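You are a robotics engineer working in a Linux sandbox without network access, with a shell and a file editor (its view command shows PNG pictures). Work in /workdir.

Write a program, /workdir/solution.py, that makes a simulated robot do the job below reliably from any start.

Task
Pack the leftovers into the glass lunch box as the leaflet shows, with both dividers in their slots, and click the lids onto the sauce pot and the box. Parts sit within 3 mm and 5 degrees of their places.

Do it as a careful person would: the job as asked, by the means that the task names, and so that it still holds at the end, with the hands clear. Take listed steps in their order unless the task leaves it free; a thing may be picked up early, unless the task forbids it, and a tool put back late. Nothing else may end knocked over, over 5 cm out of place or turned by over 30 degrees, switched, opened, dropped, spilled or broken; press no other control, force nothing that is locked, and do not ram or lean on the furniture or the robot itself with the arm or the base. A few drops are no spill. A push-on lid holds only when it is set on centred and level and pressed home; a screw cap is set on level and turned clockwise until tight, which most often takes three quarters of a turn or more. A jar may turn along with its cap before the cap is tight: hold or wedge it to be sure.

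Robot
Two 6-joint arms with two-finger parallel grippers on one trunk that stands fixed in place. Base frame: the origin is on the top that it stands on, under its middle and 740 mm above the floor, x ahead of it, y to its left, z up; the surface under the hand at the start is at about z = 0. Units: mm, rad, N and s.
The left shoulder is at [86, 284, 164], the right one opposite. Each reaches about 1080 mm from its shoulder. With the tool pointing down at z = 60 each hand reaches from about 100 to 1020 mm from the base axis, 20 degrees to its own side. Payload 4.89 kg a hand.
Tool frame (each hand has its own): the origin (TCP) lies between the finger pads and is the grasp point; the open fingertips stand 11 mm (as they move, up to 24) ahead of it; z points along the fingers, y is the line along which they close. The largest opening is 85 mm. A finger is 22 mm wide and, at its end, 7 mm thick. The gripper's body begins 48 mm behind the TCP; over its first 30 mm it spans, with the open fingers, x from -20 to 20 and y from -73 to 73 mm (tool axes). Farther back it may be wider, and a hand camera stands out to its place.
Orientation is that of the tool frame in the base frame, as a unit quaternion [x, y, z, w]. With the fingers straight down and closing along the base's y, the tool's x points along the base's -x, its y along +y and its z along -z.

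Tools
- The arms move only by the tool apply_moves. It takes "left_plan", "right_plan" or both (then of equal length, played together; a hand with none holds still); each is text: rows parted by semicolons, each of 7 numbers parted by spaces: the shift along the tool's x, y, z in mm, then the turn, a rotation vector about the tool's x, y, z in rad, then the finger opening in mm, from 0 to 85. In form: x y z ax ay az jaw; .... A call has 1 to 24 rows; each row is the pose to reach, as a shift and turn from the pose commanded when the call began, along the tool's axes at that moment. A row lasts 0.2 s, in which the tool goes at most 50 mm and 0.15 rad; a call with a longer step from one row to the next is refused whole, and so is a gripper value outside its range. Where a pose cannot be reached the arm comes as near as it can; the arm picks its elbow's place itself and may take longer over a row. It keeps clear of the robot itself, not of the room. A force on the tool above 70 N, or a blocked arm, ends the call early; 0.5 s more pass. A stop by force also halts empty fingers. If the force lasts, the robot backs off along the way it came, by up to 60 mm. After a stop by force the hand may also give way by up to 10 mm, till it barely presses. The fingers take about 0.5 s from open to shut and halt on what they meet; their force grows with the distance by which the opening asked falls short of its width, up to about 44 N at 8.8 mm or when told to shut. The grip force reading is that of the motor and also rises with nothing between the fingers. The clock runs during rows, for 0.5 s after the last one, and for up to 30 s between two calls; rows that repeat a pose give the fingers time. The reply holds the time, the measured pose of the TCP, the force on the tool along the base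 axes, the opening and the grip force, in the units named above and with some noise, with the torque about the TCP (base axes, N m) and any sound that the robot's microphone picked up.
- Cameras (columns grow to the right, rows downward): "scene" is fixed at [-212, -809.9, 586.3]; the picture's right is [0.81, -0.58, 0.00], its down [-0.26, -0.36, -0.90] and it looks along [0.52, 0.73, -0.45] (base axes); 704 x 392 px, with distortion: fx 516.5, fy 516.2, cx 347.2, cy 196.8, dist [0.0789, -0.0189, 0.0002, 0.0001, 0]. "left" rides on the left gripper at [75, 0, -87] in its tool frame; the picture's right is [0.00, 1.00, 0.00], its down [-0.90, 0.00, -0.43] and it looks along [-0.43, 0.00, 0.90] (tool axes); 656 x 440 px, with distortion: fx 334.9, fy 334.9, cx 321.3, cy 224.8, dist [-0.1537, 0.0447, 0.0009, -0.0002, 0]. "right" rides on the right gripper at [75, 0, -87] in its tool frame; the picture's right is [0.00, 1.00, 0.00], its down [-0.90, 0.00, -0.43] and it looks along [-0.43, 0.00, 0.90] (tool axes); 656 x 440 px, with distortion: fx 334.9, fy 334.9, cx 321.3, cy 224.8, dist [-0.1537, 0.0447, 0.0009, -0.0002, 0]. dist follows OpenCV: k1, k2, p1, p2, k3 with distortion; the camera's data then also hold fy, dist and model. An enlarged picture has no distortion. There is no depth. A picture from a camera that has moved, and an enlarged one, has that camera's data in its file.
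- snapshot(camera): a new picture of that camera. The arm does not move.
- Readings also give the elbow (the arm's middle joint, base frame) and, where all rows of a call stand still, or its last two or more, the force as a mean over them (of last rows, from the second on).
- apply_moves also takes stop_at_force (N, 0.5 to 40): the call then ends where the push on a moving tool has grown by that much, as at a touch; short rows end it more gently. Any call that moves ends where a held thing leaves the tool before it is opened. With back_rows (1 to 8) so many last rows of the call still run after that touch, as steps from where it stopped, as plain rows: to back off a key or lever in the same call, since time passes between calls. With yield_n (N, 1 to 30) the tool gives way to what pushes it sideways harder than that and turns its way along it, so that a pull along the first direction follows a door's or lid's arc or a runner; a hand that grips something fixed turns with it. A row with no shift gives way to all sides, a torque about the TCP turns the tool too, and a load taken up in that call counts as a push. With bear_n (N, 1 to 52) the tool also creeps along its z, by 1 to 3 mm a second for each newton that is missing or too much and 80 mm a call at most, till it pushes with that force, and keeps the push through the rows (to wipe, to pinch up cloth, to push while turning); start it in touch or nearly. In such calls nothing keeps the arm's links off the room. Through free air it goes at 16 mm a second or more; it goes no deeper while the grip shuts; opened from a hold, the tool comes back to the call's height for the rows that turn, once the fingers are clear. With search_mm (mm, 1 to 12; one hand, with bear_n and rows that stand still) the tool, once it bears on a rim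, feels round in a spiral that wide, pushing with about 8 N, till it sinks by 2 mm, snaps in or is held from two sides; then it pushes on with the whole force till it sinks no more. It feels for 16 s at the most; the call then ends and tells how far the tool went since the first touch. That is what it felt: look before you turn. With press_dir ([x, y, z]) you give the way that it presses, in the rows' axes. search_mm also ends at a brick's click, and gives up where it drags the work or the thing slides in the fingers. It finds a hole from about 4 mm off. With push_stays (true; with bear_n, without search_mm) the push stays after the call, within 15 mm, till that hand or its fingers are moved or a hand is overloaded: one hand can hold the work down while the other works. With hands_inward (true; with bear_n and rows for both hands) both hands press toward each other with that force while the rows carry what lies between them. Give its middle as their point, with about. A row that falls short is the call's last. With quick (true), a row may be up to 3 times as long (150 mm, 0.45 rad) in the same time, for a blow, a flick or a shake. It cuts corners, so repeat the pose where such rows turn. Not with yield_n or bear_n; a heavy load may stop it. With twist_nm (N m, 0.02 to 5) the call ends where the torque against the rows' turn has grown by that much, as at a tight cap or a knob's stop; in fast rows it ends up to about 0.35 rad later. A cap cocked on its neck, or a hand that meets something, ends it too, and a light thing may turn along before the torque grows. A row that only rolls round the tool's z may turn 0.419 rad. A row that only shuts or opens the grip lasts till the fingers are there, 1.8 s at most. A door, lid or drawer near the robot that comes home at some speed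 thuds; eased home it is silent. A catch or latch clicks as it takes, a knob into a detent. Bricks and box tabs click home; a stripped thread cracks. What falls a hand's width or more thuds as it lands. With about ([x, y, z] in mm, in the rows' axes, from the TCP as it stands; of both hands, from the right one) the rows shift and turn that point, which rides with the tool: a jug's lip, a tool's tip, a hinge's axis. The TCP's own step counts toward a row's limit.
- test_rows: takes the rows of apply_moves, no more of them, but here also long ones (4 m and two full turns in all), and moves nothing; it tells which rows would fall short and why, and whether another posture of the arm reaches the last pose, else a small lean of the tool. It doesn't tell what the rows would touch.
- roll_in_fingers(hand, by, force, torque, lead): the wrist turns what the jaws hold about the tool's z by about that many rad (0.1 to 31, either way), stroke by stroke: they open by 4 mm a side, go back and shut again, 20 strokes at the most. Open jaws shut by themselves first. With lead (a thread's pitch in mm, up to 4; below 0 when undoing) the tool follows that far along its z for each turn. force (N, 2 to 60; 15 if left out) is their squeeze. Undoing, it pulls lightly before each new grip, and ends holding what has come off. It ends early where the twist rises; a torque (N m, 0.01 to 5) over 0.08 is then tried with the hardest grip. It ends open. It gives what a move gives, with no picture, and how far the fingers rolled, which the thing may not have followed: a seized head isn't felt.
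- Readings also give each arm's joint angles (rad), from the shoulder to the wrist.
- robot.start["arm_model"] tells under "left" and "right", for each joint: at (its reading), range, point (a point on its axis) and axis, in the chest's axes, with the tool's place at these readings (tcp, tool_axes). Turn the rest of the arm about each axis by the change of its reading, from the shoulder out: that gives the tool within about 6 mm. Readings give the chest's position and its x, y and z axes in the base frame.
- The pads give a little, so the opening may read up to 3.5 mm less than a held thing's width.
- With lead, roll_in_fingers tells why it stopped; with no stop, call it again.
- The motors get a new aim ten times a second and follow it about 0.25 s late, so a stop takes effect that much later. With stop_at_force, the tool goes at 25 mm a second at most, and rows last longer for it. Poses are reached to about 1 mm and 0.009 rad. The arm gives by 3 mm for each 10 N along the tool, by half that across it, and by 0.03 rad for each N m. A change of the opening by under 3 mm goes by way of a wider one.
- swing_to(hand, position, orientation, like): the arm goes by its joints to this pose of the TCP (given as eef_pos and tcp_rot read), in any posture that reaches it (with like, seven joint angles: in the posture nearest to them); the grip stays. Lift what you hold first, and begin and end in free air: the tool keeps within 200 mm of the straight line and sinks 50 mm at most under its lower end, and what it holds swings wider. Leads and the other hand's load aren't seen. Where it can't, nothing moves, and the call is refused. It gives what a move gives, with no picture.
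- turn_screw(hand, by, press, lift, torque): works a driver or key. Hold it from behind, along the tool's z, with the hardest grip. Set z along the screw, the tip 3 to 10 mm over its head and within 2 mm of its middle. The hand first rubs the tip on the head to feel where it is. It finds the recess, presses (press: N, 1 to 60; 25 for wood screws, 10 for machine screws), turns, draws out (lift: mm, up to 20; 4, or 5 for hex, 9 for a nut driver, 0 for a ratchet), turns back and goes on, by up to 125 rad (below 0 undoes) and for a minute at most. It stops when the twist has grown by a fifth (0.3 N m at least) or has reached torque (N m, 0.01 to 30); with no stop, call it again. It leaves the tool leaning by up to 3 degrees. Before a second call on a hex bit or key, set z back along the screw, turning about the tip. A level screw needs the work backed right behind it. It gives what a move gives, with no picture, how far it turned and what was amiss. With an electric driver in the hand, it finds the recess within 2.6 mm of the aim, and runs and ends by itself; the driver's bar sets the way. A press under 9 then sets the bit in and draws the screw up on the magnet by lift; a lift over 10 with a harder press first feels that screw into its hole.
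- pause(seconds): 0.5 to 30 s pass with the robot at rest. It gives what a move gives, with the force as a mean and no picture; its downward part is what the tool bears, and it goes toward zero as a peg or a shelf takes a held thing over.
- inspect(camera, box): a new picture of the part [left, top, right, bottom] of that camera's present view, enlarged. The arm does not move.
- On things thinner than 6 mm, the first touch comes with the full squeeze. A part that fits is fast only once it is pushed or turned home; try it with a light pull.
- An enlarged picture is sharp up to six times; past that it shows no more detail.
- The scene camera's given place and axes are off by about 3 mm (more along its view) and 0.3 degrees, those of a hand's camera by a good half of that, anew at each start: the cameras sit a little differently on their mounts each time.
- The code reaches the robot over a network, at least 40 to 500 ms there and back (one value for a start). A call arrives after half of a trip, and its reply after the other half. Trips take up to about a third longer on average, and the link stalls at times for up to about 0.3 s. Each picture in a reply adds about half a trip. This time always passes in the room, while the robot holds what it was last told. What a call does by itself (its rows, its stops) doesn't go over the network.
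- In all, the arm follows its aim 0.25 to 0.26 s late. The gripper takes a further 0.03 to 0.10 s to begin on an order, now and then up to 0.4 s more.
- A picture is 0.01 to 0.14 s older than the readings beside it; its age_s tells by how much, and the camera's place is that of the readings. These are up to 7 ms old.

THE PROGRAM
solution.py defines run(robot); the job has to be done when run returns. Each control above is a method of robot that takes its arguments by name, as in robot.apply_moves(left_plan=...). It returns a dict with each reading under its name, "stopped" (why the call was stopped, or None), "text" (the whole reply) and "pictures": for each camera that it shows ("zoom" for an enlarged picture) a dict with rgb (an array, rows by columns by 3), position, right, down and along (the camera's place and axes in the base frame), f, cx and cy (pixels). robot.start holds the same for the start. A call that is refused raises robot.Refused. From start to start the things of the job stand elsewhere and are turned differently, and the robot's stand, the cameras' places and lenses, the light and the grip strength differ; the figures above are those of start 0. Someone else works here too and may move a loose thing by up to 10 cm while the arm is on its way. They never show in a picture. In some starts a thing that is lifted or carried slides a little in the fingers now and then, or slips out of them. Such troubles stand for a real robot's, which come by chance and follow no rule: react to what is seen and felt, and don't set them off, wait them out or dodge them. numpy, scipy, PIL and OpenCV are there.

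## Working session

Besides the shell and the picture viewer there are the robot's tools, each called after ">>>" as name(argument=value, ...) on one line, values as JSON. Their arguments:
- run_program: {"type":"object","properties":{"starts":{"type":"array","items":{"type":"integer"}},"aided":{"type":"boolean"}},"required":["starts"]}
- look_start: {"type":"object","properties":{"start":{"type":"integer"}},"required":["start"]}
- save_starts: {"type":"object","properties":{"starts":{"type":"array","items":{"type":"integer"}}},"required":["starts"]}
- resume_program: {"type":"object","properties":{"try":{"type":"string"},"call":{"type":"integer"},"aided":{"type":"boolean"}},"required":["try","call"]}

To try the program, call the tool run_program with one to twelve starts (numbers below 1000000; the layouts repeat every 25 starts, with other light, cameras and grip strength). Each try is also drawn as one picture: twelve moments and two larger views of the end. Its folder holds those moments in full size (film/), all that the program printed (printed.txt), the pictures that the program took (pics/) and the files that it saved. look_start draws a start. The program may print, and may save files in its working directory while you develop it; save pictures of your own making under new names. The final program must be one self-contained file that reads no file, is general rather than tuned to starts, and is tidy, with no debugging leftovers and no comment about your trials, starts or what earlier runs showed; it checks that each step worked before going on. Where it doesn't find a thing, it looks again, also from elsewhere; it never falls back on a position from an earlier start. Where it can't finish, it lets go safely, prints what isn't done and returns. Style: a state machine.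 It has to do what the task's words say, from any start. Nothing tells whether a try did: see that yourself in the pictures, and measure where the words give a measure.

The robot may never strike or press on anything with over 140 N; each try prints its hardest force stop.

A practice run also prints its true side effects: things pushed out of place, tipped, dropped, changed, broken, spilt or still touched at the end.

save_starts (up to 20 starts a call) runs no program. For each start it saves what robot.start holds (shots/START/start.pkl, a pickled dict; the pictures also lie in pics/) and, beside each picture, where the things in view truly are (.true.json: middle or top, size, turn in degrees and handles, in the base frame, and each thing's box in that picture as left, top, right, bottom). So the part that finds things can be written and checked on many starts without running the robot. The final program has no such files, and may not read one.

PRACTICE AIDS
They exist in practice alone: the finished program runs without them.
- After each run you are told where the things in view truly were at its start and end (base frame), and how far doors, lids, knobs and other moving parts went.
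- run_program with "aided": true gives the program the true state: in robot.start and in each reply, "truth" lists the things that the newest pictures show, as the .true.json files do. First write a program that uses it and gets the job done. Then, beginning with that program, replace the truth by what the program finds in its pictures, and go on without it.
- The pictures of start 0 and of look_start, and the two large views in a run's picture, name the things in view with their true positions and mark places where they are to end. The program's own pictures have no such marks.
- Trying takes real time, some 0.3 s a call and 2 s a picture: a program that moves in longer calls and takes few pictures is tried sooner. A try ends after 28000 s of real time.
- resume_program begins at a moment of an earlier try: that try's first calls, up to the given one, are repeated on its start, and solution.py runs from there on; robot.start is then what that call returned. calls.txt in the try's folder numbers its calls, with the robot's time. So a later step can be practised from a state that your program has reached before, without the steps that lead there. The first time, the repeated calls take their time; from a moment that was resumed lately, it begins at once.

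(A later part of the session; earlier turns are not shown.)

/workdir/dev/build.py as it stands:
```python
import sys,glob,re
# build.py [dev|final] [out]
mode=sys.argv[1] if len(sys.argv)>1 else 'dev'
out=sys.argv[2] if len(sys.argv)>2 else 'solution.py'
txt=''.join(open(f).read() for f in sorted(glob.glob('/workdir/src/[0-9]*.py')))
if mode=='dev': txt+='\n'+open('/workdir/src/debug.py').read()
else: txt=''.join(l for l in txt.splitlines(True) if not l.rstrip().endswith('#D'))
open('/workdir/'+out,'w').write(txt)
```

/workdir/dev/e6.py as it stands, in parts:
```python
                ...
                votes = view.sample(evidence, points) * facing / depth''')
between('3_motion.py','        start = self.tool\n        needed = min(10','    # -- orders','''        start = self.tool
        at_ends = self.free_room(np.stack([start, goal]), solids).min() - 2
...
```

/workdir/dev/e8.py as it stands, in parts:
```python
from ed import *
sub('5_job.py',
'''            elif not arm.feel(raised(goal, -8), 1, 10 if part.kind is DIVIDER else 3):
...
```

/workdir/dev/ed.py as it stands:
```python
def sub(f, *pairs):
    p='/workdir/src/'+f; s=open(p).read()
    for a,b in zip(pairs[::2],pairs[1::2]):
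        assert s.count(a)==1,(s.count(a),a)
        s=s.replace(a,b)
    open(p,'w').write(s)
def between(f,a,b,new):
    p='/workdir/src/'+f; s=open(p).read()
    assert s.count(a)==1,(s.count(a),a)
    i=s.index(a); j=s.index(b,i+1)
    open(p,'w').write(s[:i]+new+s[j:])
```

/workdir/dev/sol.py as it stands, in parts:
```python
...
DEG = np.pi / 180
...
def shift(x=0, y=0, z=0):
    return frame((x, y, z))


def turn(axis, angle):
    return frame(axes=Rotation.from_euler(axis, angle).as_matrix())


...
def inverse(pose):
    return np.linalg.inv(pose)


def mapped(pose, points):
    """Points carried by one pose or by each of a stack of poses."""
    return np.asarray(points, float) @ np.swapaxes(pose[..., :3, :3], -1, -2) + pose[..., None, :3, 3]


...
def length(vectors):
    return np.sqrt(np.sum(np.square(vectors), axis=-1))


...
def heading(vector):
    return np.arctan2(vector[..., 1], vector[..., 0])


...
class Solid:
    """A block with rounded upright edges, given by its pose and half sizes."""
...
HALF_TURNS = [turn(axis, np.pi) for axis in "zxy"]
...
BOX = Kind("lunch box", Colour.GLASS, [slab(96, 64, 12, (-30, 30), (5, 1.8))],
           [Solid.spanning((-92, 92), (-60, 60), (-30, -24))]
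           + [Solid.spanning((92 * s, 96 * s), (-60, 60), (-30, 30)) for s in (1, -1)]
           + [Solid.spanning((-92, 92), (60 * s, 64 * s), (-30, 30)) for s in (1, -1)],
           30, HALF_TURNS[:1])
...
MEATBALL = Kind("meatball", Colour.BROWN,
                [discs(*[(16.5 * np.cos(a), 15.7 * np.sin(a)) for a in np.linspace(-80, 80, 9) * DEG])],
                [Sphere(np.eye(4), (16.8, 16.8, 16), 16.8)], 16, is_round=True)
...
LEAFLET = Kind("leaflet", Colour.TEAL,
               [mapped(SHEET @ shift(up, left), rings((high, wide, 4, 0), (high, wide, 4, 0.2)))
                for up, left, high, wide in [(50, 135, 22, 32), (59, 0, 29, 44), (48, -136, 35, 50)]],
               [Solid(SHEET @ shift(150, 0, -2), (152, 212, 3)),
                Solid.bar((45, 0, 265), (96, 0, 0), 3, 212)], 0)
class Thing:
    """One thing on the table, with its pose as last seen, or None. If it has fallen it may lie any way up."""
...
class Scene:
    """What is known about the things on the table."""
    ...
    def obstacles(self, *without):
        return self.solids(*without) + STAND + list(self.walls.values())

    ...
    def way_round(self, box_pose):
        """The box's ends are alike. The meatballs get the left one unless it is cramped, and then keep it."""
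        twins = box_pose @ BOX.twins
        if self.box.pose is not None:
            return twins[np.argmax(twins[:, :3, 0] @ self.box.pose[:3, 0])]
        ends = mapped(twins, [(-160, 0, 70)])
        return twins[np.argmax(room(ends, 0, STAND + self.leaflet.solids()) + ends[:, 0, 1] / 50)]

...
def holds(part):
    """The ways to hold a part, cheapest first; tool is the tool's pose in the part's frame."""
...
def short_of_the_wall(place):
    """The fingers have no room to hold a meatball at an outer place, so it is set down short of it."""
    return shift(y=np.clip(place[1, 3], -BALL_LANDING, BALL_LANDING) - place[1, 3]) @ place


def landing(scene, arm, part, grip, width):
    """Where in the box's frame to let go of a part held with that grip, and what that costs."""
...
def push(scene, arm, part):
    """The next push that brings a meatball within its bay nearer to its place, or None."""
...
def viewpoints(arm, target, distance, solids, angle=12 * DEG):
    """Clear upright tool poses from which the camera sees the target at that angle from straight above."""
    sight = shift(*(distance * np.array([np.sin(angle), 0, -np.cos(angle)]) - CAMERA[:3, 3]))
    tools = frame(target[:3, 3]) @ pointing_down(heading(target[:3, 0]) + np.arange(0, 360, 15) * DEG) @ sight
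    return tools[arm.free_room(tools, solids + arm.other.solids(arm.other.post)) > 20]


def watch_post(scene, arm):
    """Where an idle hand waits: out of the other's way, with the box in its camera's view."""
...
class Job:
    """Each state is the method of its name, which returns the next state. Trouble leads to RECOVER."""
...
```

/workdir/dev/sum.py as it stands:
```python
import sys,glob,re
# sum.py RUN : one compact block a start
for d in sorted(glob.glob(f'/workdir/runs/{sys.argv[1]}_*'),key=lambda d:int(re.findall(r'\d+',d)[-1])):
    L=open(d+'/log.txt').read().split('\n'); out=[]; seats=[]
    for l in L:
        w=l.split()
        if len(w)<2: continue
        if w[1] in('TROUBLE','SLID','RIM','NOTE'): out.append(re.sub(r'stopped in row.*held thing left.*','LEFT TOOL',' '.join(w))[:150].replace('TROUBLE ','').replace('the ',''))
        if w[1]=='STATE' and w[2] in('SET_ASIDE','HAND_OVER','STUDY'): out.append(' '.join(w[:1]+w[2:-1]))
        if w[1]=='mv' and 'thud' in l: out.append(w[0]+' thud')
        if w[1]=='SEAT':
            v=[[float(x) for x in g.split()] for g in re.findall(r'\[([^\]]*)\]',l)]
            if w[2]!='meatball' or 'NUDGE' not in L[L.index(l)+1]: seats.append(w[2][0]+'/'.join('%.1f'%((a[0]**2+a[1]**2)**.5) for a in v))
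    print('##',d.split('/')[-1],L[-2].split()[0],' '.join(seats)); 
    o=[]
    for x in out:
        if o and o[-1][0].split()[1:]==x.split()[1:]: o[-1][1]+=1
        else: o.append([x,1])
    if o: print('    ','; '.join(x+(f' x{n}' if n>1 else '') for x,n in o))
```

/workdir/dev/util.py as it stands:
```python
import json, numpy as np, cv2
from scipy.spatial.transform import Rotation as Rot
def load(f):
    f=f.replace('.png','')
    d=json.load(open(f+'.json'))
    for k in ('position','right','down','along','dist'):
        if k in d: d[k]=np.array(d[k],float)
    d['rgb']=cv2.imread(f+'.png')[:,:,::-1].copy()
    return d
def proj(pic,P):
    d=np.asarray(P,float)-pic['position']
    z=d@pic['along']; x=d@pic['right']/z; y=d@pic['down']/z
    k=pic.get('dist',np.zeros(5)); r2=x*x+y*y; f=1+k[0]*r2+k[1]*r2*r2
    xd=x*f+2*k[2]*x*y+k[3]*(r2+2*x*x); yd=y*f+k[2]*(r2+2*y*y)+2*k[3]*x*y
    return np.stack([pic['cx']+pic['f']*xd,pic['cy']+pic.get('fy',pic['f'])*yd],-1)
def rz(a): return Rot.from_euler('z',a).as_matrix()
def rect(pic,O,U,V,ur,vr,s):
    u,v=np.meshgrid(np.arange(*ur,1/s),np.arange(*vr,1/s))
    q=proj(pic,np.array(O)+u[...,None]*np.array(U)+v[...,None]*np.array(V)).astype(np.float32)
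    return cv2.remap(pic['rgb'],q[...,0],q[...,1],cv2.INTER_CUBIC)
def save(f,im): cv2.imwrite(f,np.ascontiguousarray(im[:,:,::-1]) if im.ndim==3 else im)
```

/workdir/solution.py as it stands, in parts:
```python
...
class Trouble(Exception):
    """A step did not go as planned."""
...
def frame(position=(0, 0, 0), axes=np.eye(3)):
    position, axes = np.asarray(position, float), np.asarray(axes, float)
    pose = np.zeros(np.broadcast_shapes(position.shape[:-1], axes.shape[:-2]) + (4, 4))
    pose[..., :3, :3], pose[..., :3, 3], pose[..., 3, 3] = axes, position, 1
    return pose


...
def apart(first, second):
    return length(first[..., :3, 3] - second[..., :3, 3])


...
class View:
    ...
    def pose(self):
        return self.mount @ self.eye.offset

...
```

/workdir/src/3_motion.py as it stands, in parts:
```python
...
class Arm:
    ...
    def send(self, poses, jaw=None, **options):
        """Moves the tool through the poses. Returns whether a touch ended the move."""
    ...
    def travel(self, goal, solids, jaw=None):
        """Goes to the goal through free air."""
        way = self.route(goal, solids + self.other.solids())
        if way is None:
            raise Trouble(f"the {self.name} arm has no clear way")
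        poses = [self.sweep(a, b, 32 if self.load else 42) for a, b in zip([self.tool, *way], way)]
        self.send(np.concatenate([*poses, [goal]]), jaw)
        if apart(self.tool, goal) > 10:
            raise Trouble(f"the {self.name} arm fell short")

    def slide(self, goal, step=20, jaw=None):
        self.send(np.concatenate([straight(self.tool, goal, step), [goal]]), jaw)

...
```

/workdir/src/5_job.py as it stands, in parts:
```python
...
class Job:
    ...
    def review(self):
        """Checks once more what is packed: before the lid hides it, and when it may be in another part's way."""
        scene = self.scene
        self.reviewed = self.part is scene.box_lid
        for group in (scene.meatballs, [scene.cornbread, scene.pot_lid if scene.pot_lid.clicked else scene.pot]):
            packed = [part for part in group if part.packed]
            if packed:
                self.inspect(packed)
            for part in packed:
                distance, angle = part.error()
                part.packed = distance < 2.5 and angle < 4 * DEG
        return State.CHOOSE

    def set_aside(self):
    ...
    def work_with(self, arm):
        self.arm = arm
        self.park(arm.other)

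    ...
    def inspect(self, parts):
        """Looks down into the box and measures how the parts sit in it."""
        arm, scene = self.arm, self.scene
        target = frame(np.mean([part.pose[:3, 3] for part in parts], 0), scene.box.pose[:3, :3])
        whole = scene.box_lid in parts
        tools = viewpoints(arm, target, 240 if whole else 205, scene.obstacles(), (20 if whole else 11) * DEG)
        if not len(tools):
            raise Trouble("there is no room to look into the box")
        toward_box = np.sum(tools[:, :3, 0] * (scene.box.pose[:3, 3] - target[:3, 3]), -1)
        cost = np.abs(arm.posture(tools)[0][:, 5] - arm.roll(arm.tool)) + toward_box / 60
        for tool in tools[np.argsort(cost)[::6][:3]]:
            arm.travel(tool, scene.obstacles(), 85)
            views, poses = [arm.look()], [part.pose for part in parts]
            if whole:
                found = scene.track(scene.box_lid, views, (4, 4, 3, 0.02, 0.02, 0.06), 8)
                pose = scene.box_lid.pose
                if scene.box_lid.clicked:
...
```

>>> run_program(starts=[87,89,112,113,114,125,126,127,128,129,130,131], aided=true)

```text
start 87: the program ran to its end; ended at 545 s after 339 calls; force stops 0; side effects: none; picture: runs/031_start87/film.png
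truly, at the start (base frame, mm): glass lunch box middle [198.0, -113.0, 30.0], turned -63.0 degrees; divider middle [386.0, 141.0, 31.0], turned -89.0 degrees; divider middle [387.0, 93.0, 31.0], turned -89.0 degrees; meatball middle [497.0, 222.0, 16.0], turned 167.0 degrees; meatball middle [556.0, 304.0, 16.0], turned 142.0 degrees; meatball middle [317.0, 262.0, 16.0], turned 179.0 degrees; cornbread middle [220.0, 223.0, 17.0], turned 71.0 degrees; sauce pot middle [439.0, -243.0, 18.0], turned -31.0 degrees; sauce pot lid middle [230.0, 108.0, 6.0], turned 84.0 degrees; lunch box lid middle [423.0, -402.0, 21.0], turned 9.0 degrees; leaflet middle [632.0, 5.0, 133.0], turned -90.0 degrees; supper plate middle [360.0, 392.0, 10.0], turned -90.0 degrees; drying block middle [386.0, 117.0, 12.0], turned -89.0 degrees
truly, at the end (base frame, mm): glass lunch box middle [199.0, -113.0, 30.0], turned -63.0 degrees; divider middle [184.0, -85.0, 31.0], turned -63.0 degrees; divider middle [213.0, -140.0, 31.0], turned -63.0 degrees; meatball middle [202.0, -181.0, 22.0], turned 160.0 degrees; meatball middle [261.0, -152.0, 22.0], turned -176.0 degrees; meatball middle [317.0, 262.0, 16.0], turned 179.0 degrees; cornbread middle [220.0, 223.0, 17.0], turned 71.0 degrees; sauce pot middle [439.0, -243.0, 18.0], turned -31.0 degrees; sauce pot lid middle [230.0, 108.0, 6.0], turned 84.0 degrees; lunch box lid middle [423.0, -402.0, 21.0], turned 9.0 degrees; supper plate middle [360.0, 392.0, 10.0], turned -90.0 degrees; drying block middle [386.0, 118.0, 12.0], turned -89.0 degrees; leaflet middle [632.0, 5.0, 133.0], turned -90.0 degrees
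Not done: meatball, meatball, cornbread, sauce pot, pot lid, box lid. Last trouble: there is no room to look into the box.
setbacks 11

start 89: the program ran to its end; ended at 515 s after 351 calls; force stops 0; side effects: none; picture: runs/031_start89/film.png
truly, at the start (base frame, mm): glass lunch box middle [351.0, 88.0, 30.0], turned -88.0 degrees; divider middle [290.0, 287.0, 31.0], turned -92.0 degrees; divider middle [289.0, 239.0, 31.0], turned -92.0 degrees; meatball middle [440.0, 298.0, 16.0], turned -48.0 degrees; meatball middle [450.0, 550.0, 16.0], turned 157.0 degrees; meatball middle [518.0, 397.0, 16.0], turned 36.0 degrees; cornbread middle [462.0, 214.0, 17.0], turned 15.0 degrees; sauce pot middle [188.0, 126.0, 18.0], turned 177.0 degrees; sauce pot lid middle [474.0, 69.0, 6.0], turned 104.0 degrees; lunch box lid middle [170.0, -152.0, 21.0], turned 60.0 degrees; leaflet middle [626.0, 83.0, 133.0], turned -92.0 degrees; supper plate middle [360.0, 442.0, 10.0], turned -90.0 degrees; drying block middle [289.0, 263.0, 12.0], turned -92.0 degrees
truly, at the end (base frame, mm): glass lunch box middle [352.0, 90.0, 30.0], turned -88.0 degrees; divider middle [353.0, 59.0, 31.0], turned -88.0 degrees; divider middle [351.0, 121.0, 31.0], turned -88.0 degrees; meatball middle [350.0, 153.0, 22.0], turned -50.0 degrees; meatball middle [312.0, 151.0, 22.0], turned 16.0 degrees; meatball middle [388.0, 153.0, 22.0], turned -31.0 degrees; cornbread middle [352.0, 91.0, 23.0], turned -88.0 degrees; sauce pot middle [354.0, 27.0, 24.0], turned 154.0 degrees; sauce pot lid middle [354.0, 27.0, 41.0], turned 47.0 degrees; lunch box lid middle [352.0, 90.0, 70.0], turned 92.0 degrees; supper plate middle [360.0, 442.0, 10.0], turned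 -90.0 degrees; drying block middle [290.0, 264.0, 12.0], turned -91.0 degrees
setbacks 1

start 112: the program ran to its end; ended at 522 s after 321 calls; force stops 0; side effects: none; picture: runs/031_start112/film.png
truly, at the start (base frame, mm): glass lunch box middle [198.0, -113.0, 30.0], turned -63.0 degrees; divider middle [386.0, 141.0, 31.0], turned -89.0 degrees; divider middle [387.0, 93.0, 31.0], turned -89.0 degrees; meatball middle [497.0, 222.0, 16.0], turned 167.0 degrees; meatball middle [556.0, 304.0, 16.0], turned 142.0 degrees; meatball middle [317.0, 262.0, 16.0], turned 179.0 degrees; cornbread middle [220.0, 223.0, 17.0], turned 71.0 degrees; sauce pot middle [439.0, -243.0, 18.0], turned -31.0 degrees; sauce pot lid middle [230.0, 108.0, 6.0], turned 84.0 degrees; lunch box lid middle [423.0, -402.0, 21.0], turned 9.0 degrees; leaflet middle [632.0, 5.0, 133.0], turned -90.0 degrees; supper plate middle [360.0, 392.0, 10.0], turned -90.0 degrees; drying block middle [386.0, 117.0, 12.0], turned -89.0 degrees
truly, at the end (base frame, mm): glass lunch box middle [197.0, -112.0, 30.0], turned -63.0 degrees; divider middle [184.0, -84.0, 31.0], turned -63.0 degrees; divider middle [212.0, -140.0, 31.0], turned -63.0 degrees; meatball middle [201.0, -179.0, 22.0], turned 153.0 degrees; meatball middle [260.0, -150.0, 22.0], turned 45.0 degrees; meatball middle [317.0, 262.0, 16.0], turned 179.0 degrees; cornbread middle [220.0, 223.0, 17.0], turned 71.0 degrees; sauce pot middle [439.0, -243.0, 18.0], turned -31.0 degrees; sauce pot lid middle [230.0, 108.0, 6.0], turned 84.0 degrees; lunch box lid middle [423.0, -402.0, 21.0], turned 9.0 degrees; supper plate middle [360.0, 392.0, 10.0], turned -90.0 degrees; drying block middle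 [386.0, 117.0, 12.0], turned -89.0 degrees; leaflet middle [632.0, 5.0, 133.0], turned -90.0 degrees; small plate middle [335.0, -745.0, 12.0], turned -90.0 degrees
Not done: meatball, meatball, cornbread, sauce pot, pot lid, box lid. Last trouble: there is no room to look into the box.
setbacks 11

start 113: the program ran to its end; ended at 620 s after 329 calls; force stops 0; side effects: none; picture: runs/031_start113/film.png
truly, at the start (base frame, mm): glass lunch box middle [290.0, 3.0, 30.0], turned -162.0 degrees; divider middle [356.0, 185.0, 31.0], turned -76.0 degrees; divider middle [368.0, 138.0, 31.0], turned -76.0 degrees; meatball middle [467.0, 112.0, 16.0], turned 104.0 degrees; cornbread middle [554.0, 308.0, 17.0], turned -1.0 degrees; sauce pot middle [478.0, -103.0, 18.0], turned -87.0 degrees; sauce pot lid middle [421.0, -191.0, 6.0], turned 87.0 degrees; lunch box lid middle [444.0, -337.0, 21.0], turned 176.0 degrees; leaflet middle [624.0, -15.0, 133.0], turned -90.0 degrees; supper plate middle [360.0, 342.0, 10.0], turned -90.0 degrees; drying block middle [362.0, 161.0, 12.0], turned -76.0 degrees
truly, at the end (base frame, mm): glass lunch box middle [292.0, 2.0, 30.0], turned -161.0 degrees; divider middle [263.0, -9.0, 31.0], turned 19.0 degrees; divider middle [321.0, 13.0, 31.0], turned -161.0 degrees; meatball middle [339.0, 59.0, 22.0], turned 72.0 degrees; meatball middle [364.0, -15.0, 22.0], turned -23.0 degrees; meatball middle [352.0, 23.0, 22.0], turned 73.0 degrees; cornbread middle [292.0, 2.0, 23.0], turned 19.0 degrees; sauce pot middle [232.0, -19.0, 24.0], turned -60.0 degrees; sauce pot lid middle [232.0, -19.0, 41.0], turned -151.0 degrees; lunch box lid middle [292.0, 2.0, 70.0], turned -161.0 degrees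; supper plate middle [360.0, 342.0, 10.0], turned -90.0 degrees; drying block middle [362.0, 160.0, 12.0], turned -76.0 degrees
setbacks 0

start 114: the program ran to its end; ended at 563 s after 338 calls; force stops 0; side effects: none; picture: runs/031_start114/film.png
truly, at the start (base frame, mm): glass lunch box middle [351.0, 88.0, 30.0], turned -88.0 degrees; divider middle [290.0, 287.0, 31.0], turned -92.0 degrees; divider middle [289.0, 239.0, 31.0], turned -92.0 degrees; meatball middle [440.0, 298.0, 16.0], turned -48.0 degrees; meatball middle [450.0, 550.0, 16.0], turned 157.0 degrees; meatball middle [518.0, 397.0, 16.0], turned 36.0 degrees; cornbread middle [462.0, 214.0, 17.0], turned 15.0 degrees; sauce pot lid middle [474.0, 69.0, 6.0], turned 104.0 degrees; lunch box lid middle [170.0, -152.0, 21.0], turned 60.0 degrees; leaflet middle [626.0, 83.0, 133.0], turned -92.0 degrees; supper plate middle [360.0, 442.0, 10.0], turned -90.0 degrees; drying block middle [289.0, 263.0, 12.0], turned -92.0 degrees
truly, at the end (base frame, mm): glass lunch box middle [350.0, 89.0, 30.0], turned -89.0 degrees; divider middle [351.0, 58.0, 31.0], turned -89.0 degrees; divider middle [350.0, 121.0, 31.0], turned -89.0 degrees; meatball middle [349.0, 151.0, 22.0], turned -66.0 degrees; meatball middle [310.0, 150.0, 22.0], turned 21.0 degrees; meatball middle [387.0, 153.0, 22.0], turned 143.0 degrees; cornbread middle [350.0, 90.0, 23.0], turned -88.0 degrees; sauce pot middle [352.0, 26.0, 24.0], turned 156.0 degrees; sauce pot lid middle [352.0, 26.0, 41.0], turned 45.0 degrees; lunch box lid middle [350.0, 89.0, 70.0], turned 91.0 degrees; supper plate middle [360.0, 442.0, 10.0], turned -90.0 degrees; drying block middle [289.0, 263.0,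 12.0], turned -92.0 degrees
setbacks 0

start 125: the program ran to its end; ended at 608 s after 374 calls; force stops 0; side effects: none; picture: runs/031_start125/film.png
truly, at the start (base frame, mm): glass lunch box middle [368.0, -19.0, 30.0], turned 43.0 degrees; divider middle [281.0, 190.0, 31.0], turned -71.0 degrees; divider middle [297.0, 145.0, 31.0], turned -71.0 degrees; meatball middle [125.0, 235.0, 16.0], turned -66.0 degrees; meatball middle [460.0, 130.0, 16.0], turned -84.0 degrees; meatball middle [497.0, 366.0, 21.0], turned 16.0 degrees; cornbread middle [233.0, 447.0, 17.0], turned -37.0 degrees; sauce pot middle [135.0, -124.0, 18.0], turned 157.0 degrees; sauce pot lid middle [436.0, -231.0, 6.0], turned 102.0 degrees; lunch box lid middle [444.0, -378.0, 21.0], turned 161.0 degrees; supper plate middle [421.0, 370.0, 10.0], turned -82.0 degrees; leaflet middle [614.0, 9.0, 133.0], turned -93.0 degrees; drying block middle [289.0, 167.0, 12.0], turned -71.0 degrees
truly, at the end (base frame, mm): glass lunch box middle [372.0, -20.0, 30.0], turned 43.0 degrees; divider middle [349.0, -40.0, 31.0], turned -137.0 degrees; divider middle [394.0, 2.0, 31.0], turned 43.0 degrees; meatball middle [443.0, -5.0, 22.0], turned 159.0 degrees; meatball middle [417.0, 22.0, 22.0], turned -58.0 degrees; meatball middle [390.0, 51.0, 22.0], turned -113.0 degrees; cornbread middle [372.0, -19.0, 23.0], turned 43.0 degrees; sauce pot middle [326.0, -62.0, 24.0], turned 91.0 degrees; sauce pot lid middle [326.0, -62.0, 41.0], turned 131.0 degrees; lunch box lid middle [372.0, -20.0, 70.0], turned -137.0 degrees; supper plate middle [421.0, 370.0, 10.0], turned -82.0 degrees; drying block middle [289.0, 168.0, 12.0], turned -71.0 degrees
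setbacks 0

start 126: the program ran to its end; ended at 608 s after 398 calls; force stops 0; side effects: none; picture: runs/031_start126/film.png
truly, at the start (base frame, mm): glass lunch box middle [384.0, 38.0, 30.0], turned 13.0 degrees; divider middle [233.0, 230.0, 31.0], turned -89.0 degrees; divider middle [234.0, 182.0, 31.0], turned -89.0 degrees; meatball middle [509.0, 404.0, 21.0], turned -94.0 degrees; meatball middle [499.0, 537.0, 16.0], turned -8.0 degrees; meatball middle [441.0, 453.0, 21.0], turned -13.0 degrees; cornbread middle [166.0, 61.0, 17.0], turned 170.0 degrees; sauce pot middle [216.0, -104.0, 18.0], turned 115.0 degrees; sauce pot lid middle [329.0, -101.0, 6.0], turned -177.0 degrees; lunch box lid middle [265.0, -301.0, 21.0], turned -49.0 degrees; leaflet middle [620.0, -10.0, 133.0], turned -90.0 degrees; supper plate middle [445.0, 385.0, 10.0], turned -93.0 degrees
truly, at the end (base frame, mm): glass lunch box middle [383.0, 39.0, 30.0], turned 14.0 degrees; divider middle [413.0, 46.0, 31.0], turned 14.0 degrees; divider middle [353.0, 31.0, 31.0], turned -166.0 degrees; meatball middle [314.0, 60.0, 22.0], turned -99.0 degrees; meatball middle [332.0, -13.0, 22.0], turned 118.0 degrees; meatball middle [324.0, 24.0, 22.0], turned -44.0 degrees; cornbread middle [383.0, 38.0, 23.0], turned -166.0 degrees; sauce pot middle [445.0, 53.0, 24.0], turned 27.0 degrees; sauce pot lid middle [445.0, 53.0, 41.0], turned 153.0 degrees; lunch box lid middle [383.0, 39.0, 70.0], turned 14.0 degrees; supper plate middle [445.0, 385.0, 10.0], turned -93.0 degrees; drying block middle [234.0, 206.0, 12.0], turned -89.0 degrees
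setbacks 1

start 127: the program ran to its end; ended at 556 s after 353 calls; force stops 0; side effects: none; picture: runs/031_start127/film.png
truly, at the start (base frame, mm): glass lunch box middle [363.0, -159.0, 30.0], turned -88.0 degrees; divider middle [287.0, 113.0, 31.0], turned -118.0 degrees; divider middle [265.0, 71.0, 31.0], turned -118.0 degrees; meatball middle [435.0, 182.0, 16.0], turned 118.0 degrees; meatball middle [293.0, 373.0, 21.0], turned 169.0 degrees; meatball middle [424.0, 517.0, 16.0], turned 23.0 degrees; cornbread middle [505.0, 296.0, 17.0], turned -19.0 degrees; sauce pot middle [205.0, -91.0, 18.0], turned -43.0 degrees; sauce pot lid middle [423.0, 63.0, 6.0], turned 124.0 degrees; lunch box lid middle [255.0, -437.0, 21.0], turned 43.0 degrees; leaflet middle [618.0, -6.0, 133.0], turned -89.0 degrees; supper plate middle [360.0, 342.0, 10.0], turned -90.0 degrees
truly, at the end (base frame, mm): glass lunch box middle [361.0, -155.0, 30.0], turned -87.0 degrees; divider middle [360.0, -123.0, 31.0], turned -88.0 degrees; divider middle [363.0, -186.0, 31.0], turned -87.0 degrees; meatball middle [358.0, -93.0, 22.0], turned -164.0 degrees; meatball middle [395.0, -91.0, 22.0], turned 101.0 degrees; meatball middle [319.0, -94.0, 22.0], turned 28.0 degrees; cornbread middle [360.0, -155.0, 23.0], turned -87.0 degrees; sauce pot middle [364.0, -217.0, 24.0], turned -58.0 degrees; lunch box lid middle [361.0, -155.0, 70.0], turned 93.0 degrees; supper plate middle [360.0, 342.0, 10.0], turned -90.0 degrees; drying block middle [276.0, 90.0, 12.0], turned -118.0 degrees; leaflet middle [618.0, -6.0, 133.0], turned -89.0 degrees
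setbacks 0

start 128: the program ran to its end; ended at 600 s after 372 calls; force stops 0; side effects: none; picture: runs/031_start128/film.png
truly, at the start (base frame, mm): glass lunch box middle [187.0, 76.0, 30.0], turned 9.0 degrees; divider middle [271.0, 250.0, 31.0], turned -81.0 degrees; divider middle [279.0, 203.0, 31.0], turned -81.0 degrees; meatball middle [515.0, 325.0, 16.0], turned -65.0 degrees; meatball middle [453.0, 325.0, 16.0], turned 145.0 degrees; meatball middle [433.0, 103.0, 16.0], turned -55.0 degrees; cornbread middle [553.0, 419.0, 17.0], turned -34.0 degrees; sauce pot middle [213.0, -180.0, 18.0], turned -50.0 degrees; sauce pot lid middle [343.0, -21.0, 6.0], turned -29.0 degrees; lunch box lid middle [488.0, -265.0, 21.0], turned 164.0 degrees; leaflet middle [605.0, 61.0, 133.0], turned -92.0 degrees; supper plate middle [360.0, 442.0, 10.0], turned -90.0 degrees; drying block middle [275.0, 226.0, 12.0], turned -81.0 degrees
truly, at the end (base frame, mm): glass lunch box middle [188.0, 78.0, 30.0], turned 9.0 degrees; divider middle [157.0, 72.0, 31.0], turned -170.0 degrees; divider middle [219.0, 82.0, 31.0], turned 9.0 degrees; meatball middle [256.0, 50.0, 22.0], turned -166.0 degrees; meatball middle [250.0, 88.0, 22.0], turned 159.0 degrees; meatball middle [243.0, 126.0, 22.0], turned 1.0 degrees; cornbread middle [187.0, 77.0, 23.0], turned -171.0 degrees; sauce pot middle [126.0, 67.0, 24.0], turned 51.0 degrees; sauce pot lid middle [126.0, 67.0, 41.0], turned 67.0 degrees; lunch box lid middle [188.0, 78.0, 70.0], turned -171.0 degrees; supper plate middle [360.0, 442.0, 10.0], turned -90.0 degrees; drying block middle [275.0, 227.0, 12.0], turned -81.0 degrees
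setbacks 1

start 129: the program ran to its end; ended at 617 s after 333 calls; force stops 0; side effects: none; picture: runs/031_start129/film.png
truly, at the start (base frame, mm): glass lunch box middle [290.0, -130.0, 30.0], turned 170.0 degrees; divider middle [251.0, 124.0, 31.0], turned -85.0 degrees; divider middle [255.0, 76.0, 31.0], turned -85.0 degrees; meatball middle [328.0, 228.0, 21.0], turned 86.0 degrees; meatball middle [414.0, 149.0, 16.0], turned -165.0 degrees; meatball middle [449.0, 304.0, 16.0], turned 111.0 degrees; sauce pot lid middle [399.0, 21.0, 6.0], turned -46.0 degrees; lunch box lid middle [343.0, -386.0, 21.0], turned -12.0 degrees; leaflet middle [576.0, -10.0, 133.0], turned -90.0 degrees; supper plate middle [310.0, 292.0, 10.0], turned -90.0 degrees; drying block middle [253.0, 100.0, 12.0], turned -85.0 degrees
truly, at the end (base frame, mm): glass lunch box middle [289.0, -131.0, 30.0], turned 170.0 degrees; divider middle [258.0, -125.0, 31.0], turned 170.0 degrees; divider middle [319.0, -137.0, 31.0], turned 170.0 degrees; meatball middle [219.0, -159.0, 22.0], turned -33.0 degrees; meatball middle [229.0, -120.0, 22.0], turned 133.0 degrees; meatball middle [234.0, -82.0, 22.0], turned 131.0 degrees; cornbread middle [289.0, -131.0, 23.0], turned 170.0 degrees; sauce pot middle [350.0, -140.0, 24.0], turned -137.0 degrees; sauce pot lid middle [350.0, -140.0, 41.0], turned -85.0 degrees; lunch box lid middle [289.0, -131.0, 70.0], turned -10.0 degrees; supper plate middle [310.0, 292.0, 10.0], turned -90.0 degrees; drying block middle [253.0, 98.0, 12.0], turned -85.0 degrees; leaflet middle [576.0, -10.0, 133.0], turned -90.0 degrees
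setbacks 0

start 130: the program ran to its end; ended at 631 s after 399 calls; force stops 0; side effects: none; picture: runs/031_start130/film.png
truly, at the start (base frame, mm): glass lunch box middle [369.0, 42.0, 30.0], turned 9.0 degrees; divider middle [186.0, 252.0, 31.0], turned -55.0 degrees; divider middle [213.0, 212.0, 31.0], turned -55.0 degrees; meatball middle [522.0, 438.0, 16.0], turned 33.0 degrees; meatball middle [473.0, 562.0, 16.0], turned 85.0 degrees; meatball middle [364.0, 437.0, 21.0], turned 97.0 degrees; cornbread middle [329.0, 230.0, 17.0], turned 52.0 degrees; sauce pot middle [400.0, -101.0, 18.0], turned -32.0 degrees; sauce pot lid middle [181.0, 69.0, 6.0], turned 19.0 degrees; lunch box lid middle [200.0, -177.0, 21.0], turned 19.0 degrees; leaflet middle [607.0, 171.0, 133.0], turned -89.0 degrees; supper plate middle [359.0, 435.0, 10.0], turned -90.0 degrees; drying block middle [199.0, 232.0, 12.0], turned -55.0 degrees
truly, at the end (base frame, mm): glass lunch box middle [357.0, 109.0, 30.0], turned 31.0 degrees; divider middle [385.0, 124.0, 31.0], turned 31.0 degrees; divider middle [331.0, 92.0, 31.0], turned 31.0 degrees; meatball middle [284.0, 110.0, 22.0], turned -87.0 degrees; meatball middle [323.0, 43.0, 22.0], turned -73.0 degrees; meatball middle [304.0, 78.0, 22.0], turned 115.0 degrees; cornbread middle [358.0, 108.0, 23.0], turned 31.0 degrees; sauce pot middle [413.0, 141.0, 24.0], turned 20.0 degrees; sauce pot lid middle [413.0, 141.0, 41.0], turned 81.0 degrees; lunch box lid middle [357.0, 109.0, 70.0], turned 31.0 degrees; supper plate middle [359.0, 435.0, 10.0], turned -90.0 degrees; leaflet middle [607.0, 171.0, 133.0], turned -89.0 degrees; drying block middle [199.0, 233.0, 12.0], turned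 -55.0 degrees
setbacks 2

start 131: the program ran to its end; ended at 641 s after 382 calls; force stops 0; side effects: none; picture: runs/031_start131/film.png
truly, at the start (base frame, mm): glass lunch box middle [220.0, -40.0, 30.0], turned 167.0 degrees; divider middle [224.0, 149.0, 31.0], turned -72.0 degrees; divider middle [239.0, 104.0, 31.0], turned -72.0 degrees; meatball middle [239.0, 349.0, 16.0], turned -171.0 degrees; meatball middle [411.0, 139.0, 16.0], turned 165.0 degrees; meatball middle [601.0, 382.0, 16.0], turned -75.0 degrees; cornbread middle [84.0, 160.0, 17.0], turned -95.0 degrees; sauce pot middle [392.0, -59.0, 18.0], turned 173.0 degrees; sauce pot lid middle [402.0, 24.0, 6.0], turned -3.0 degrees; lunch box lid middle [287.0, -300.0, 21.0], turned -30.0 degrees; leaflet middle [619.0, -78.0, 133.0], turned -88.0 degrees; supper plate middle [360.0, 342.0, 10.0], turned -90.0 degrees
truly, at the end (base frame, mm): glass lunch box middle [219.0, -41.0, 30.0], turned 167.0 degrees; divider middle [250.0, -47.0, 31.0], turned -13.0 degrees; divider middle [189.0, -35.0, 31.0], turned -13.0 degrees; meatball middle [288.0, -17.0, 22.0], turned -176.0 degrees; meatball middle [279.0, -54.0, 22.0], turned 160.0 degrees; meatball middle [272.0, -91.0, 22.0], turned -85.0 degrees; cornbread middle [220.0, -41.0, 23.0], turned 167.0 degrees; sauce pot middle [157.0, -26.0, 24.0], turned 92.0 degrees; sauce pot lid middle [157.0, -26.0, 41.0], turned -98.0 degrees; lunch box lid middle [219.0, -41.0, 70.0], turned -13.0 degrees; supper plate middle [360.0, 342.0, 10.0], turned -90.0 degrees; drying block middle [231.0, 126.0, 12.0], turned -72.0 degrees
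setbacks 1
```

```bash
cd /workdir; python3 dev/sum.py 031 | cut -c1-300; grep -n "TROUBLE" runs/031_start112/log.txt | head -4
```

```text
## 031_start87 339 d1.0/0.6 d0.2/0.4 m0.1/0.4
     97 meatball is not where it was; 192 there is no room to look into box x10
## 031_start89 351 d0.6/1.1 d0.4/0.1 m0.6/1.1 m0.8/0.9 m1.1/0.5 c0.7/2.0 s0.7/0.5 p0.8/0.5 m0.8/1.1 m0.8/0.4 m1.2/0.5 c1.0/2.0 p0.8/0.5 b0.0/0.0
     55 divider met something on its way in; 61 SLID [ 0.202 -0.083 6.613 0. 0.001 -0.001]
## 031_start112 321 d0.4/0.4 d1.0/1.1 m0.3/0.4
     158 there is no room to look into box x11
## 031_start113 329 d1.3/0.6 d1.5/0.6 m0.4/0.5 m0.7/1.0 m1.0/1.1 c0.4/0.0 s0.3/0.4 p0.8/0.6 m0.4/0.5 m0.8/1.0 m1.5/1.1 c0.6/0.0 p1.1/0.6 b0.0/0.0
     54 RIM 0; 59 RIM 1.2
## 031_start114 338 d0.7/0.1 d0.6/1.5 m0.5/0.7 m0.1/0.7 m0.8/0.5 c0.6/2.0 s0.9/0.5 p1.6/1.0 m0.2/0.6 m0.6/1.0 m0.7/0.5 c0.5/2.0 p1.9/1.0 b0.0/0.0
## 031_start125 374 d0.6/0.3 d0.6/0.7 m0.8/1.6 m0.4/1.5 m1.8/1.8 m0.5/0.7 c0.6/1.4 s0.1/0.9 p0.6/0.9 m1.3/1.6 m0.6/0.6 m0.6/0.7 c1.3/1.4 p0.4/0.9 b0.0/0.0
     220 NOTE adjust 37 8 [-62.7 -0.2 22.8] 43; 250 SET_ASIDE cornbread
## 031_start126 398 d0.6/0.8 d1.3/0.2 m0.3/1.3 m1.0/2.2 m1.2/1.6 c1.1/1.0 s0.4/0.4 p1.4/1.7 m0.8/0.6 m0.8/1.5 m1.2/1.6 c1.0/1.0 p1.5/1.7 b0.0/0.0
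     245 LEFT TOOL; 262 STUDY cornbread
## 031_start127 353 d0.8/1.0 d0.6/0.9 m0.9/0.6 m1.4/1.3 m0.8/0.9 c0.4/0.0 s0.5/0.9 p0.7/0.9 m0.5/0.3 m1.8/1.3 m1.1/0.9 c1.0/0.0 p0.5/0.9 b0.0/0.0
## 031_start128 372 d1.1/1.4 d0.9/0.4 m0.7/0.3 m0.9/0.2 m0.6/0.5 c0.9/0.0 s0.7/0.5 p1.9/1.5 p0.4/0.5 m0.8/0.8 m1.2/1.3 m0.8/0.9 c0.5/1.0 p0.6/0.5 b0.0/0.0
     138 NOTE off wall [ 0.1 -1.8]; 306 pot lid met something on its way in; 327 NOTE adjust 66 0.0 [64.4 0.2 27.1] -180
## 031_start129 333 d2.0/1.7 d0.6/0.8 d1.5/0.8 m1.0/1.3 m0.1/0.3 m1.4/1.6 c0.2/0.0 s0.9/1.0 p0.9/1.0 m1.5/1.3 m0.4/0.3 m1.2/1.6 c0.1/0.0 p0.9/1.0 b0.0/0.0
     57 RIM 0
## 031_start130 399 d0.7/0.4 d0.3/0.6 m0.5/1.8 m18.4/18.3 m1.2/0.8 m0.9/1.1 c0.5/0.0 s1.3/0.9 p1.6/1.4 m1.1/0.8 m1.1/1.3 m0.8/1.2 c0.9/1.0 p1.6/1.4 b0.0/0.0
     84 RIM 0; 87 RIM 1.2; 175 NOTE adjust 40 8 [-62.6 20.1 22.8] 25; 250 cornbread is not where it was; 313 box is not where it was; 319 SLID [-0.487 0.557 14.072 -0.002 -0.001 0. ]
## 031_start131 382 d0.9/1.3 d0.7/1.0 m0.9/1.6 m0.9/1.6 m1.1/1.4 c0.8/1.0 s0.2/0.1 p1.5/1.1 m1.0/1.6 m1.3/0.6 m0.4/1.4 c0.7/1.0 p1.8/1.1 b0.0/0.0
     143 right arm fell short; 256 SET_ASIDE cornbread
292:158 TROUBLE there is no room to look into the box
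344:175 TROUBLE there is no room to look into the box
395:191 TROUBLE there is no room to look into the box
446:207 TROUBLE there is no room to look into the box
```

```bash
cd /workdir; n=$(grep -n "TROUBLE" runs/031_start112/log.txt | head -1 | cut -d: -f1); sed -n "$((n-42)),$((n+1))p" runs/031_start112/log.txt | grep -v " test " | cut -c1-170; echo; n=$(grep -n "TROUBLE the box" runs/031_start130/log.txt | head -1 | cut -d: -f1); sed -n "$((n-8)),$((n+1))p" runs/031_start130/log.txt | cut -c1-170
```

```text
129 mv l 222.3 2 [228.2, -165.9, 95.5] F [0.4, 0.1, -0.3] g 0.2 27.4
130 mv l 225.3 12 [228.6, -165.6, 40.0] F [0.7, -0.6, 0.0] g 0.2 27.6 stop_at_force=4
131 mv l 227.1 6 [236.1, -162.0, 40.8] F [-0.2, -0.1, -0.4] g 0.2 27.8 stop_at_force=8
131 pushed to [-0. 0.7 -0.5]
132 mv l 229.3 8 [231.2, -163.3, 94.8] F [-0.5, 0.4, -0.3] g 0.2 27.7
132 STATE CHECK meatball 229.3
133 mv l 232.8 14 [228.6, -167.4, 136.0] F [0.6, -0.3, 0.2] g 85.1 0.0
134 fit track lunch box [ 197.4 -111.4 30. ] tilt 0.0 q 1.0 ERR [0.4 0.6 0. ] y-0.2 truetilt 0
134 fit track meatball [ 260.1 -149.7 22. ] tilt 0.0 q 0.9 ERR [0.1 0.3 0. ] truetilt 0
134 SEAT meatball seen [ 0.1 -0.3 -0. ] TRUE [ 0. -0.4 -0. ] yaw -72.0 tilt 0
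134 STATE CHOOSE meatball 232.8
134 STATE PICK meatball 232.8
135 grasp left cost 37/0 open 49 tilt 0
136 mv l 241.8 16 [496.9, 222.4, 132.8] F [-0.4, -0.3, -0.4] g 49.1 0.1
137 fit track meatball [496.9 222.2 16. ] tilt 0.0 q 1.0 ERR [-0.1 0.2 0. ] truetilt 0
138 mv l 243.8 5 [496.5, 221.3, 69.2] F [-0.4, 0.3, 0.3] g 49.1 0.1
139 fit track meatball [496.7 222.7 16. ] tilt 0.0 q 0.98 ERR [-0.3 0.7 0. ] truetilt 0
140 mv l 245.1 2 [496.2, 222.3, 70.3] F [0.5, -0.5, -0.5] g 49.1 0.0
141 mv l 246.1 2 [497.3, 223.2, 70.2] F [-0.4, 0.6, 0.4] g 49.1 0.0
142 mv l 247.2 2 [496.3, 222.5, 70.1] F [0.0, -0.7, -0.5] g 49.1 0.0
143 mv l 248.2 2 [497.6, 222.2, 70.1] F [-0.3, 0.2, 1.1] g 49.1 0.1
144 mv l 250.4 8 [497.0, 224.3, 32.2] F [0.2, -0.1, 0.7] g 49.1 0.2 stop_at_force=4
145 mv l 251.4 2 [497.0, 222.5, 33.5] F [0.2, -0.9, -0.5] g 49.1 0.0
146 mv l 252.8 3 [497.0, 222.5, 33.4] F [-0.3, 0.2, -0.2] g 32.5 19.7
147 mv l 254.5 5 [496.9, 221.9, 58.8] F [-0.1, 0.0, -0.1] g 32.5 20.2
148 mv l 255.9 4 [496.7, 221.8, 105.6] F [-0.2, -0.8, 0.2] g 32.5 19.8
148 STATE CARRY meatball 255.9
149 mv l 260.4 19 [205.0, -176.0, 106.7] F [-1.0, 0.1, 0.5] g 32.5 20.1
150 fit track lunch box [ 197.2 -111.2 30. ] tilt 0.0 q 1.0 ERR [0.2 0.8 0. ] y-0.2 truetilt 0
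150 landing [ 0. -13.5 2. ] 180 9 12.1
151 mv l 261.9 2 [205.4, -177.7, 98.3] F [0.0, 0.1, 0.1] g 32.5 19.9
152 mv l 262.9 2 [205.3, -177.6, 98.1] F [0.0, 0.1, 0.4] g 32.5 20.5
153 mv l 263.9 2 [206.6, -177.6, 97.9] F [0.8, 0.1, -0.4] g 32.5 20.2
154 mv l 264.9 2 [206.5, -177.6, 97.8] F [-0.3, 0.4, -0.8] g 32.5 20.2
154 STATE SET_IN meatball 264.9
155 mv l 267.7 11 [205.5, -177.5, 43.6] F [0.5, 0.0, -0.4] g 32.5 19.9 stop_at_force=4
156 mv l 270.3 9 [204.7, -177.2, 39.4] F [0.0, -0.1, 1.1] g 32.5 19.0 stop_at_force=2 stopped in row 9 (left hand): the force on the tool changed by as much as was asked;
156 touch at [-0.9 0.2 -1.8]
157 mv l 271.7 3 [204.8, -177.2, 39.4] F [-0.7, 0.0, 0.3] g 37.0 0.1
158 mv l 273.5 6 [204.6, -175.5, 88.6] F [0.1, 0.0, 0.5] g 37.0 0.0
158 STATE CHECK meatball 273.5
158 TROUBLE there is no room to look into the box
158 STATE RECOVER meatball 273.5

307 mv l 504.7 2 [399.6, -100.7, 78.3] F [-0.8, -0.3, 0.7] g 58.8 0.0
308 mv l 507.0 8 [399.4, -100.6, 40.9] F [0.1, -0.6, 1.2] g 58.8 0.1 stop_at_force=4
309 mv l 508.4 3 [399.3, -100.4, 41.1] F [-0.3, 0.1, 1.0] g 43.2 27.2
310 mv l 510.1 5 [400.5, -100.4, 65.9] F [0.8, 0.8, 0.1] g 43.2 27.2
311 mv l 511.6 4 [399.4, -100.4, 113.9] F [-0.3, 0.5, -0.3] g 43.2 28.3
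311 STATE CARRY sauce pot 511.6
312 mv l 513.5 6 [428.7, 53.1, 113.4] F [1.2, -2.4, 1.0] g 43.2 28.3
313 fit track lunch box [367.4 42.9 30. ] tilt 0.0 q 0.1 ERR [ 9.4 -65.1 0. ] y-21.7 truetilt 0
313 TROUBLE the box is not where it was
313 STATE RECOVER sauce pot 513.5
```

```bash
cd /workdir; cat dev/t7.py | head -40; n=$(grep -n "TROUBLE" runs/031_start131/log.txt | head -1 | cut -d: -f1); sed -n "$((n-12)),$((n+4))p" runs/031_start131/log.txt | cut -c1-260; grep -E "^ *14[23] " runs/031_start131/calls.txt | cut -c1-1500
```

```text
from rep import *
import pickle
S.LEVEL=0
class R: start=pickle.load(open('/workdir/shots/11/start.pkl','rb'))
L=[x for x in looks('/workdir/runs/028_start86') if x['n']==97][0]
job=Job(R); sc=job.scene
for t,(n,p) in zip(sc.things,L['things']): t.pose=p
sc.walls={'left':Solid(turn('z',89.5*DEG)@shift(886),(200,2000,2000)),'far':Solid(shift(880),(200,2000,2000))}
for a in job.rig.arms: a.post=watch_post(sc,a)
def setp(a,T):
    job.rig.reading[a.name+'_eef_pos']=T[:3,3]; job.rig.reading[a.name+'_tcp_rot']=Rotation.from_matrix(T[:3,:3]).as_quat()
l,r=job.rig.arms; T=raised(L['tool'],36); setp(l,T); setp(r,r.post); print(T.round(2))
goal=shift(340,300,430)@pointing_down(0,.5); sol=sc.obstacles()+r.solids()
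print(l.roll(T),l.roll(goal),l.free_room(np.stack([T,goal]),sol)); print(l.free_room(l.sweep(T,goal,20),sol).round()); w=l.route(goal,sol); print(w and [x[:3,3].round() for x in w])
138 mv r 237.1 2 [277.9, -48.3, 40.2] F [0.1, 0.0, 0.0] g 0.0 22.2
139 mv r 238.8 5 [280.4, -44.2, 40.5] F [-1.0, 0.1, 0.0] g 0.0 21.8 stop_at_force=8
139 pushed to [ 1.1 1.4 -0.2]
140 mv r 240.9 7 [278.7, -46.1, 97.0] F [0.9, 0.0, 1.0] g 0.0 22.2
140 STATE CHECK meatball 240.9
141 mv r 242.2 3 [253.9, -11.9, 136.4] F [-0.1, 0.2, -0.1] g 85.1 0.2
142 fit track lunch box [220. -40.6 30. ] tilt 0.0 q 1.0 ERR [0. 0.4 0. ] y0.1 truetilt 0
142 fit track meatball [289. -17.8 22. ] tilt 0.0 q 0.9 ERR [ 1. -0.8 0. ] truetilt 0
142 SEAT meatball seen [ 0.3 0.8 -0. ] TRUE [ 1.6 -0.2 0. ] yaw 17.0 tilt 0
142 STATE CHOOSE meatball 242.2
142 STATE PICK meatball 242.2
143 mv r 251.0 12 [395.9, -401.1, 320.9] F [-0.2, 0.0, -0.4] g 85.1 0.0
143 TROUBLE the right arm fell short
143 STATE RECOVER meatball 251.0
143 STATE SURVEY meatball 251.0
144 mv l 255.3 18 [339.6, 300.1, 429.3] F [-0.1, -0.1, 0.4] g 85.1 0.2
146 mv l 257.7 7 [398.5, 78.4, 431.1] F [0.2, 0.4, -0.4] g 85.1 0.0
142 242.4 s snapshot
143 251.0 s apply_moves
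```

```bash
cd /workdir/dev; cat > t8.py <<'E'
from rep import *
import pickle
S.LEVEL=0
class R: start=pickle.load(open('/workdir/shots/11/start.pkl','rb'))
rng=np.random.default_rng(int(sys.argv[1])); N=int(sys.argv[2])
def setp(job,a,T):
    job.rig.reading[a.name+'_eef_pos']=T[:3,3]; job.rig.reading[a.name+'_tcp_rot']=Rotation.from_matrix(T[:3,:3]).as_quat()
def feas(B,leaf):
    job=Job(R); sc=job.scene; sc.leaflet.pose=leaf
    sc.walls={'left':Solid(turn('z',89.5*DEG)@shift(886),(200,2000,2000)),'far':Solid(shift(940),(200,2000,2000))}
    sc.box.pose=B; arms=job.rig.arms
    for a in arms: a.post=watch_post(sc,a); setp(job,a,a.post)
    bad=[]; tot=0
    def note(tag,v):
        if not all(v): bad.append(tag+':'+''.join(a.name[0] for a,x in zip(arms,v) if x).ljust(1,'X'))
    for i,p in enumerate(sc.parts):
        p.pose=shift(400,400,20)
        hs=[h for h in holds(p) if h.cost<=25]
        c=[]
        for a in arms:
            x=np.inf
            for h in hs:
                x=landing(sc,a,p,inverse(h.tool),h.width)[1]
                if np.isfinite(x): break
            c.append(x)
        note(f'L{i}',np.isfinite(c)); tot+=min(c)
        p.seat=short_of_the_wall(p.place); p.pose=B@p.seat
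        if p.kind is MEATBALL and p.place[1,3]: note(f'P{i}',[bool(push(sc,a,p)) for a in arms])
        w=p is sc.box_lid
        note(f'V{i}',[len(viewpoints(a,p.pose,240 if w else 205,sc.obstacles(),(20 if w else 11)*DEG))>0 for a in arms])
        p.seat=p.place; p.pose=B@p.seat; p.packed=True
    note('C',[len(viewpoints(a,B,250,sc.obstacles(),20*DEG))>2 for a in arms])
    return bad,tot
n=0
while n<N:
    B=shift(rng.uniform(140,460),rng.uniform(-240,200),30)@turn('z',rng.uniform(-np.pi,np.pi)); leaf=shift(rng.uniform(570,630),rng.uniform(-60,150),0)
    o=mapped(B,BOX.hulls[0]); lt=Thing(LEAFLET); lt.pose=leaf
    if min(length((o-(86,s*284,0))[:,:2]).min() for s in(1,-1))<95 or length(o[:,:2]).min()<75 or o[:,0].max()>leaf[0,3]-105: continue
    n+=1
    sc=Scene(); sc.leaflet.pose=leaf; job=Job(R); job.scene.leaflet.pose=leaf
    B=job.scene.way_round(B)
    a,b=feas(B,leaf),feas(B@HALF_TURNS[0],leaf)
    if any('X' in x or x[0]=='C' for x in a[0]+b[0]): print(B[:2,3].round(),round(heading(B[:3,0])/DEG),leaf[:2,3].round(),'|',*[x for x in a[0] if 'X' in x or x[0]=='C'],len(a[0]),'|',*[x for x in b[0] if 'X' in x],len(b[0]),flush=True)
E
(time timeout 560 python3 t8.py 0 60) > /tmp/a0.txt 2>&1 & (timeout 560 python3 t8.py 1 60) > /tmp/a1.txt 2>&1; wait; cat /tmp/a0.txt /tmp/a1.txt
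```

```text
real	3m54.784s
user	3m47.665s
sys	0m3.461s
[159.  42.] -163 [574. -43.] | 0 | P2:X P3:X L4:X 3
```

```bash
cd /workdir/dev; python3 - <<'E'
from ed import *
sub('5_job.py','''        arm, scene = self.arm, self.scene
        target = frame(np.mean([part.pose[:3, 3] for part in parts], 0), scene.box.pose[:3, :3])
        whole = scene.box_lid in parts
        tools = viewpoints(arm, target, 240 if whole else 205, scene.obstacles(), (20 if whole else 11) * DEG)
        if not len(tools):
            raise Trouble("there is no room to look into the box")
''','''        scene = self.scene
        target = frame(np.mean([part.pose[:3, 3] for part in parts], 0), scene.box.pose[:3, :3])
        whole, sights = scene.box_lid in parts, [(205, 11 * DEG), (240, 20 * DEG), (300, 25 * DEG)]
        for (distance, angle), arm in itertools.product(sights[whole:], (self.arm, self.arm.other)):
            tools = viewpoints(arm, target, distance, scene.obstacles(), angle)
            if len(tools):
                break
        else:
            raise Trouble("there is no room to look into the box")
        self.work_with(arm)
''')
sub('3_motion.py','''        self.send(np.concatenate([*poses, [goal]]), jaw)
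        if apart(self.tool, goal) > 10:
''','''        self.send(np.concatenate([*poses, [goal]]), jaw)
        if 10 < apart(self.tool, goal) < 40:
            self.slide(goal)
        if apart(self.tool, goal) > 10:
''')
E
cd ..; python3 dev/build.py dev; grep -n "sights\[whole" solution.py
```

```text
1968:        for (distance, angle), arm in itertools.product(sights[whole:], (self.arm, self.arm.other)):
```

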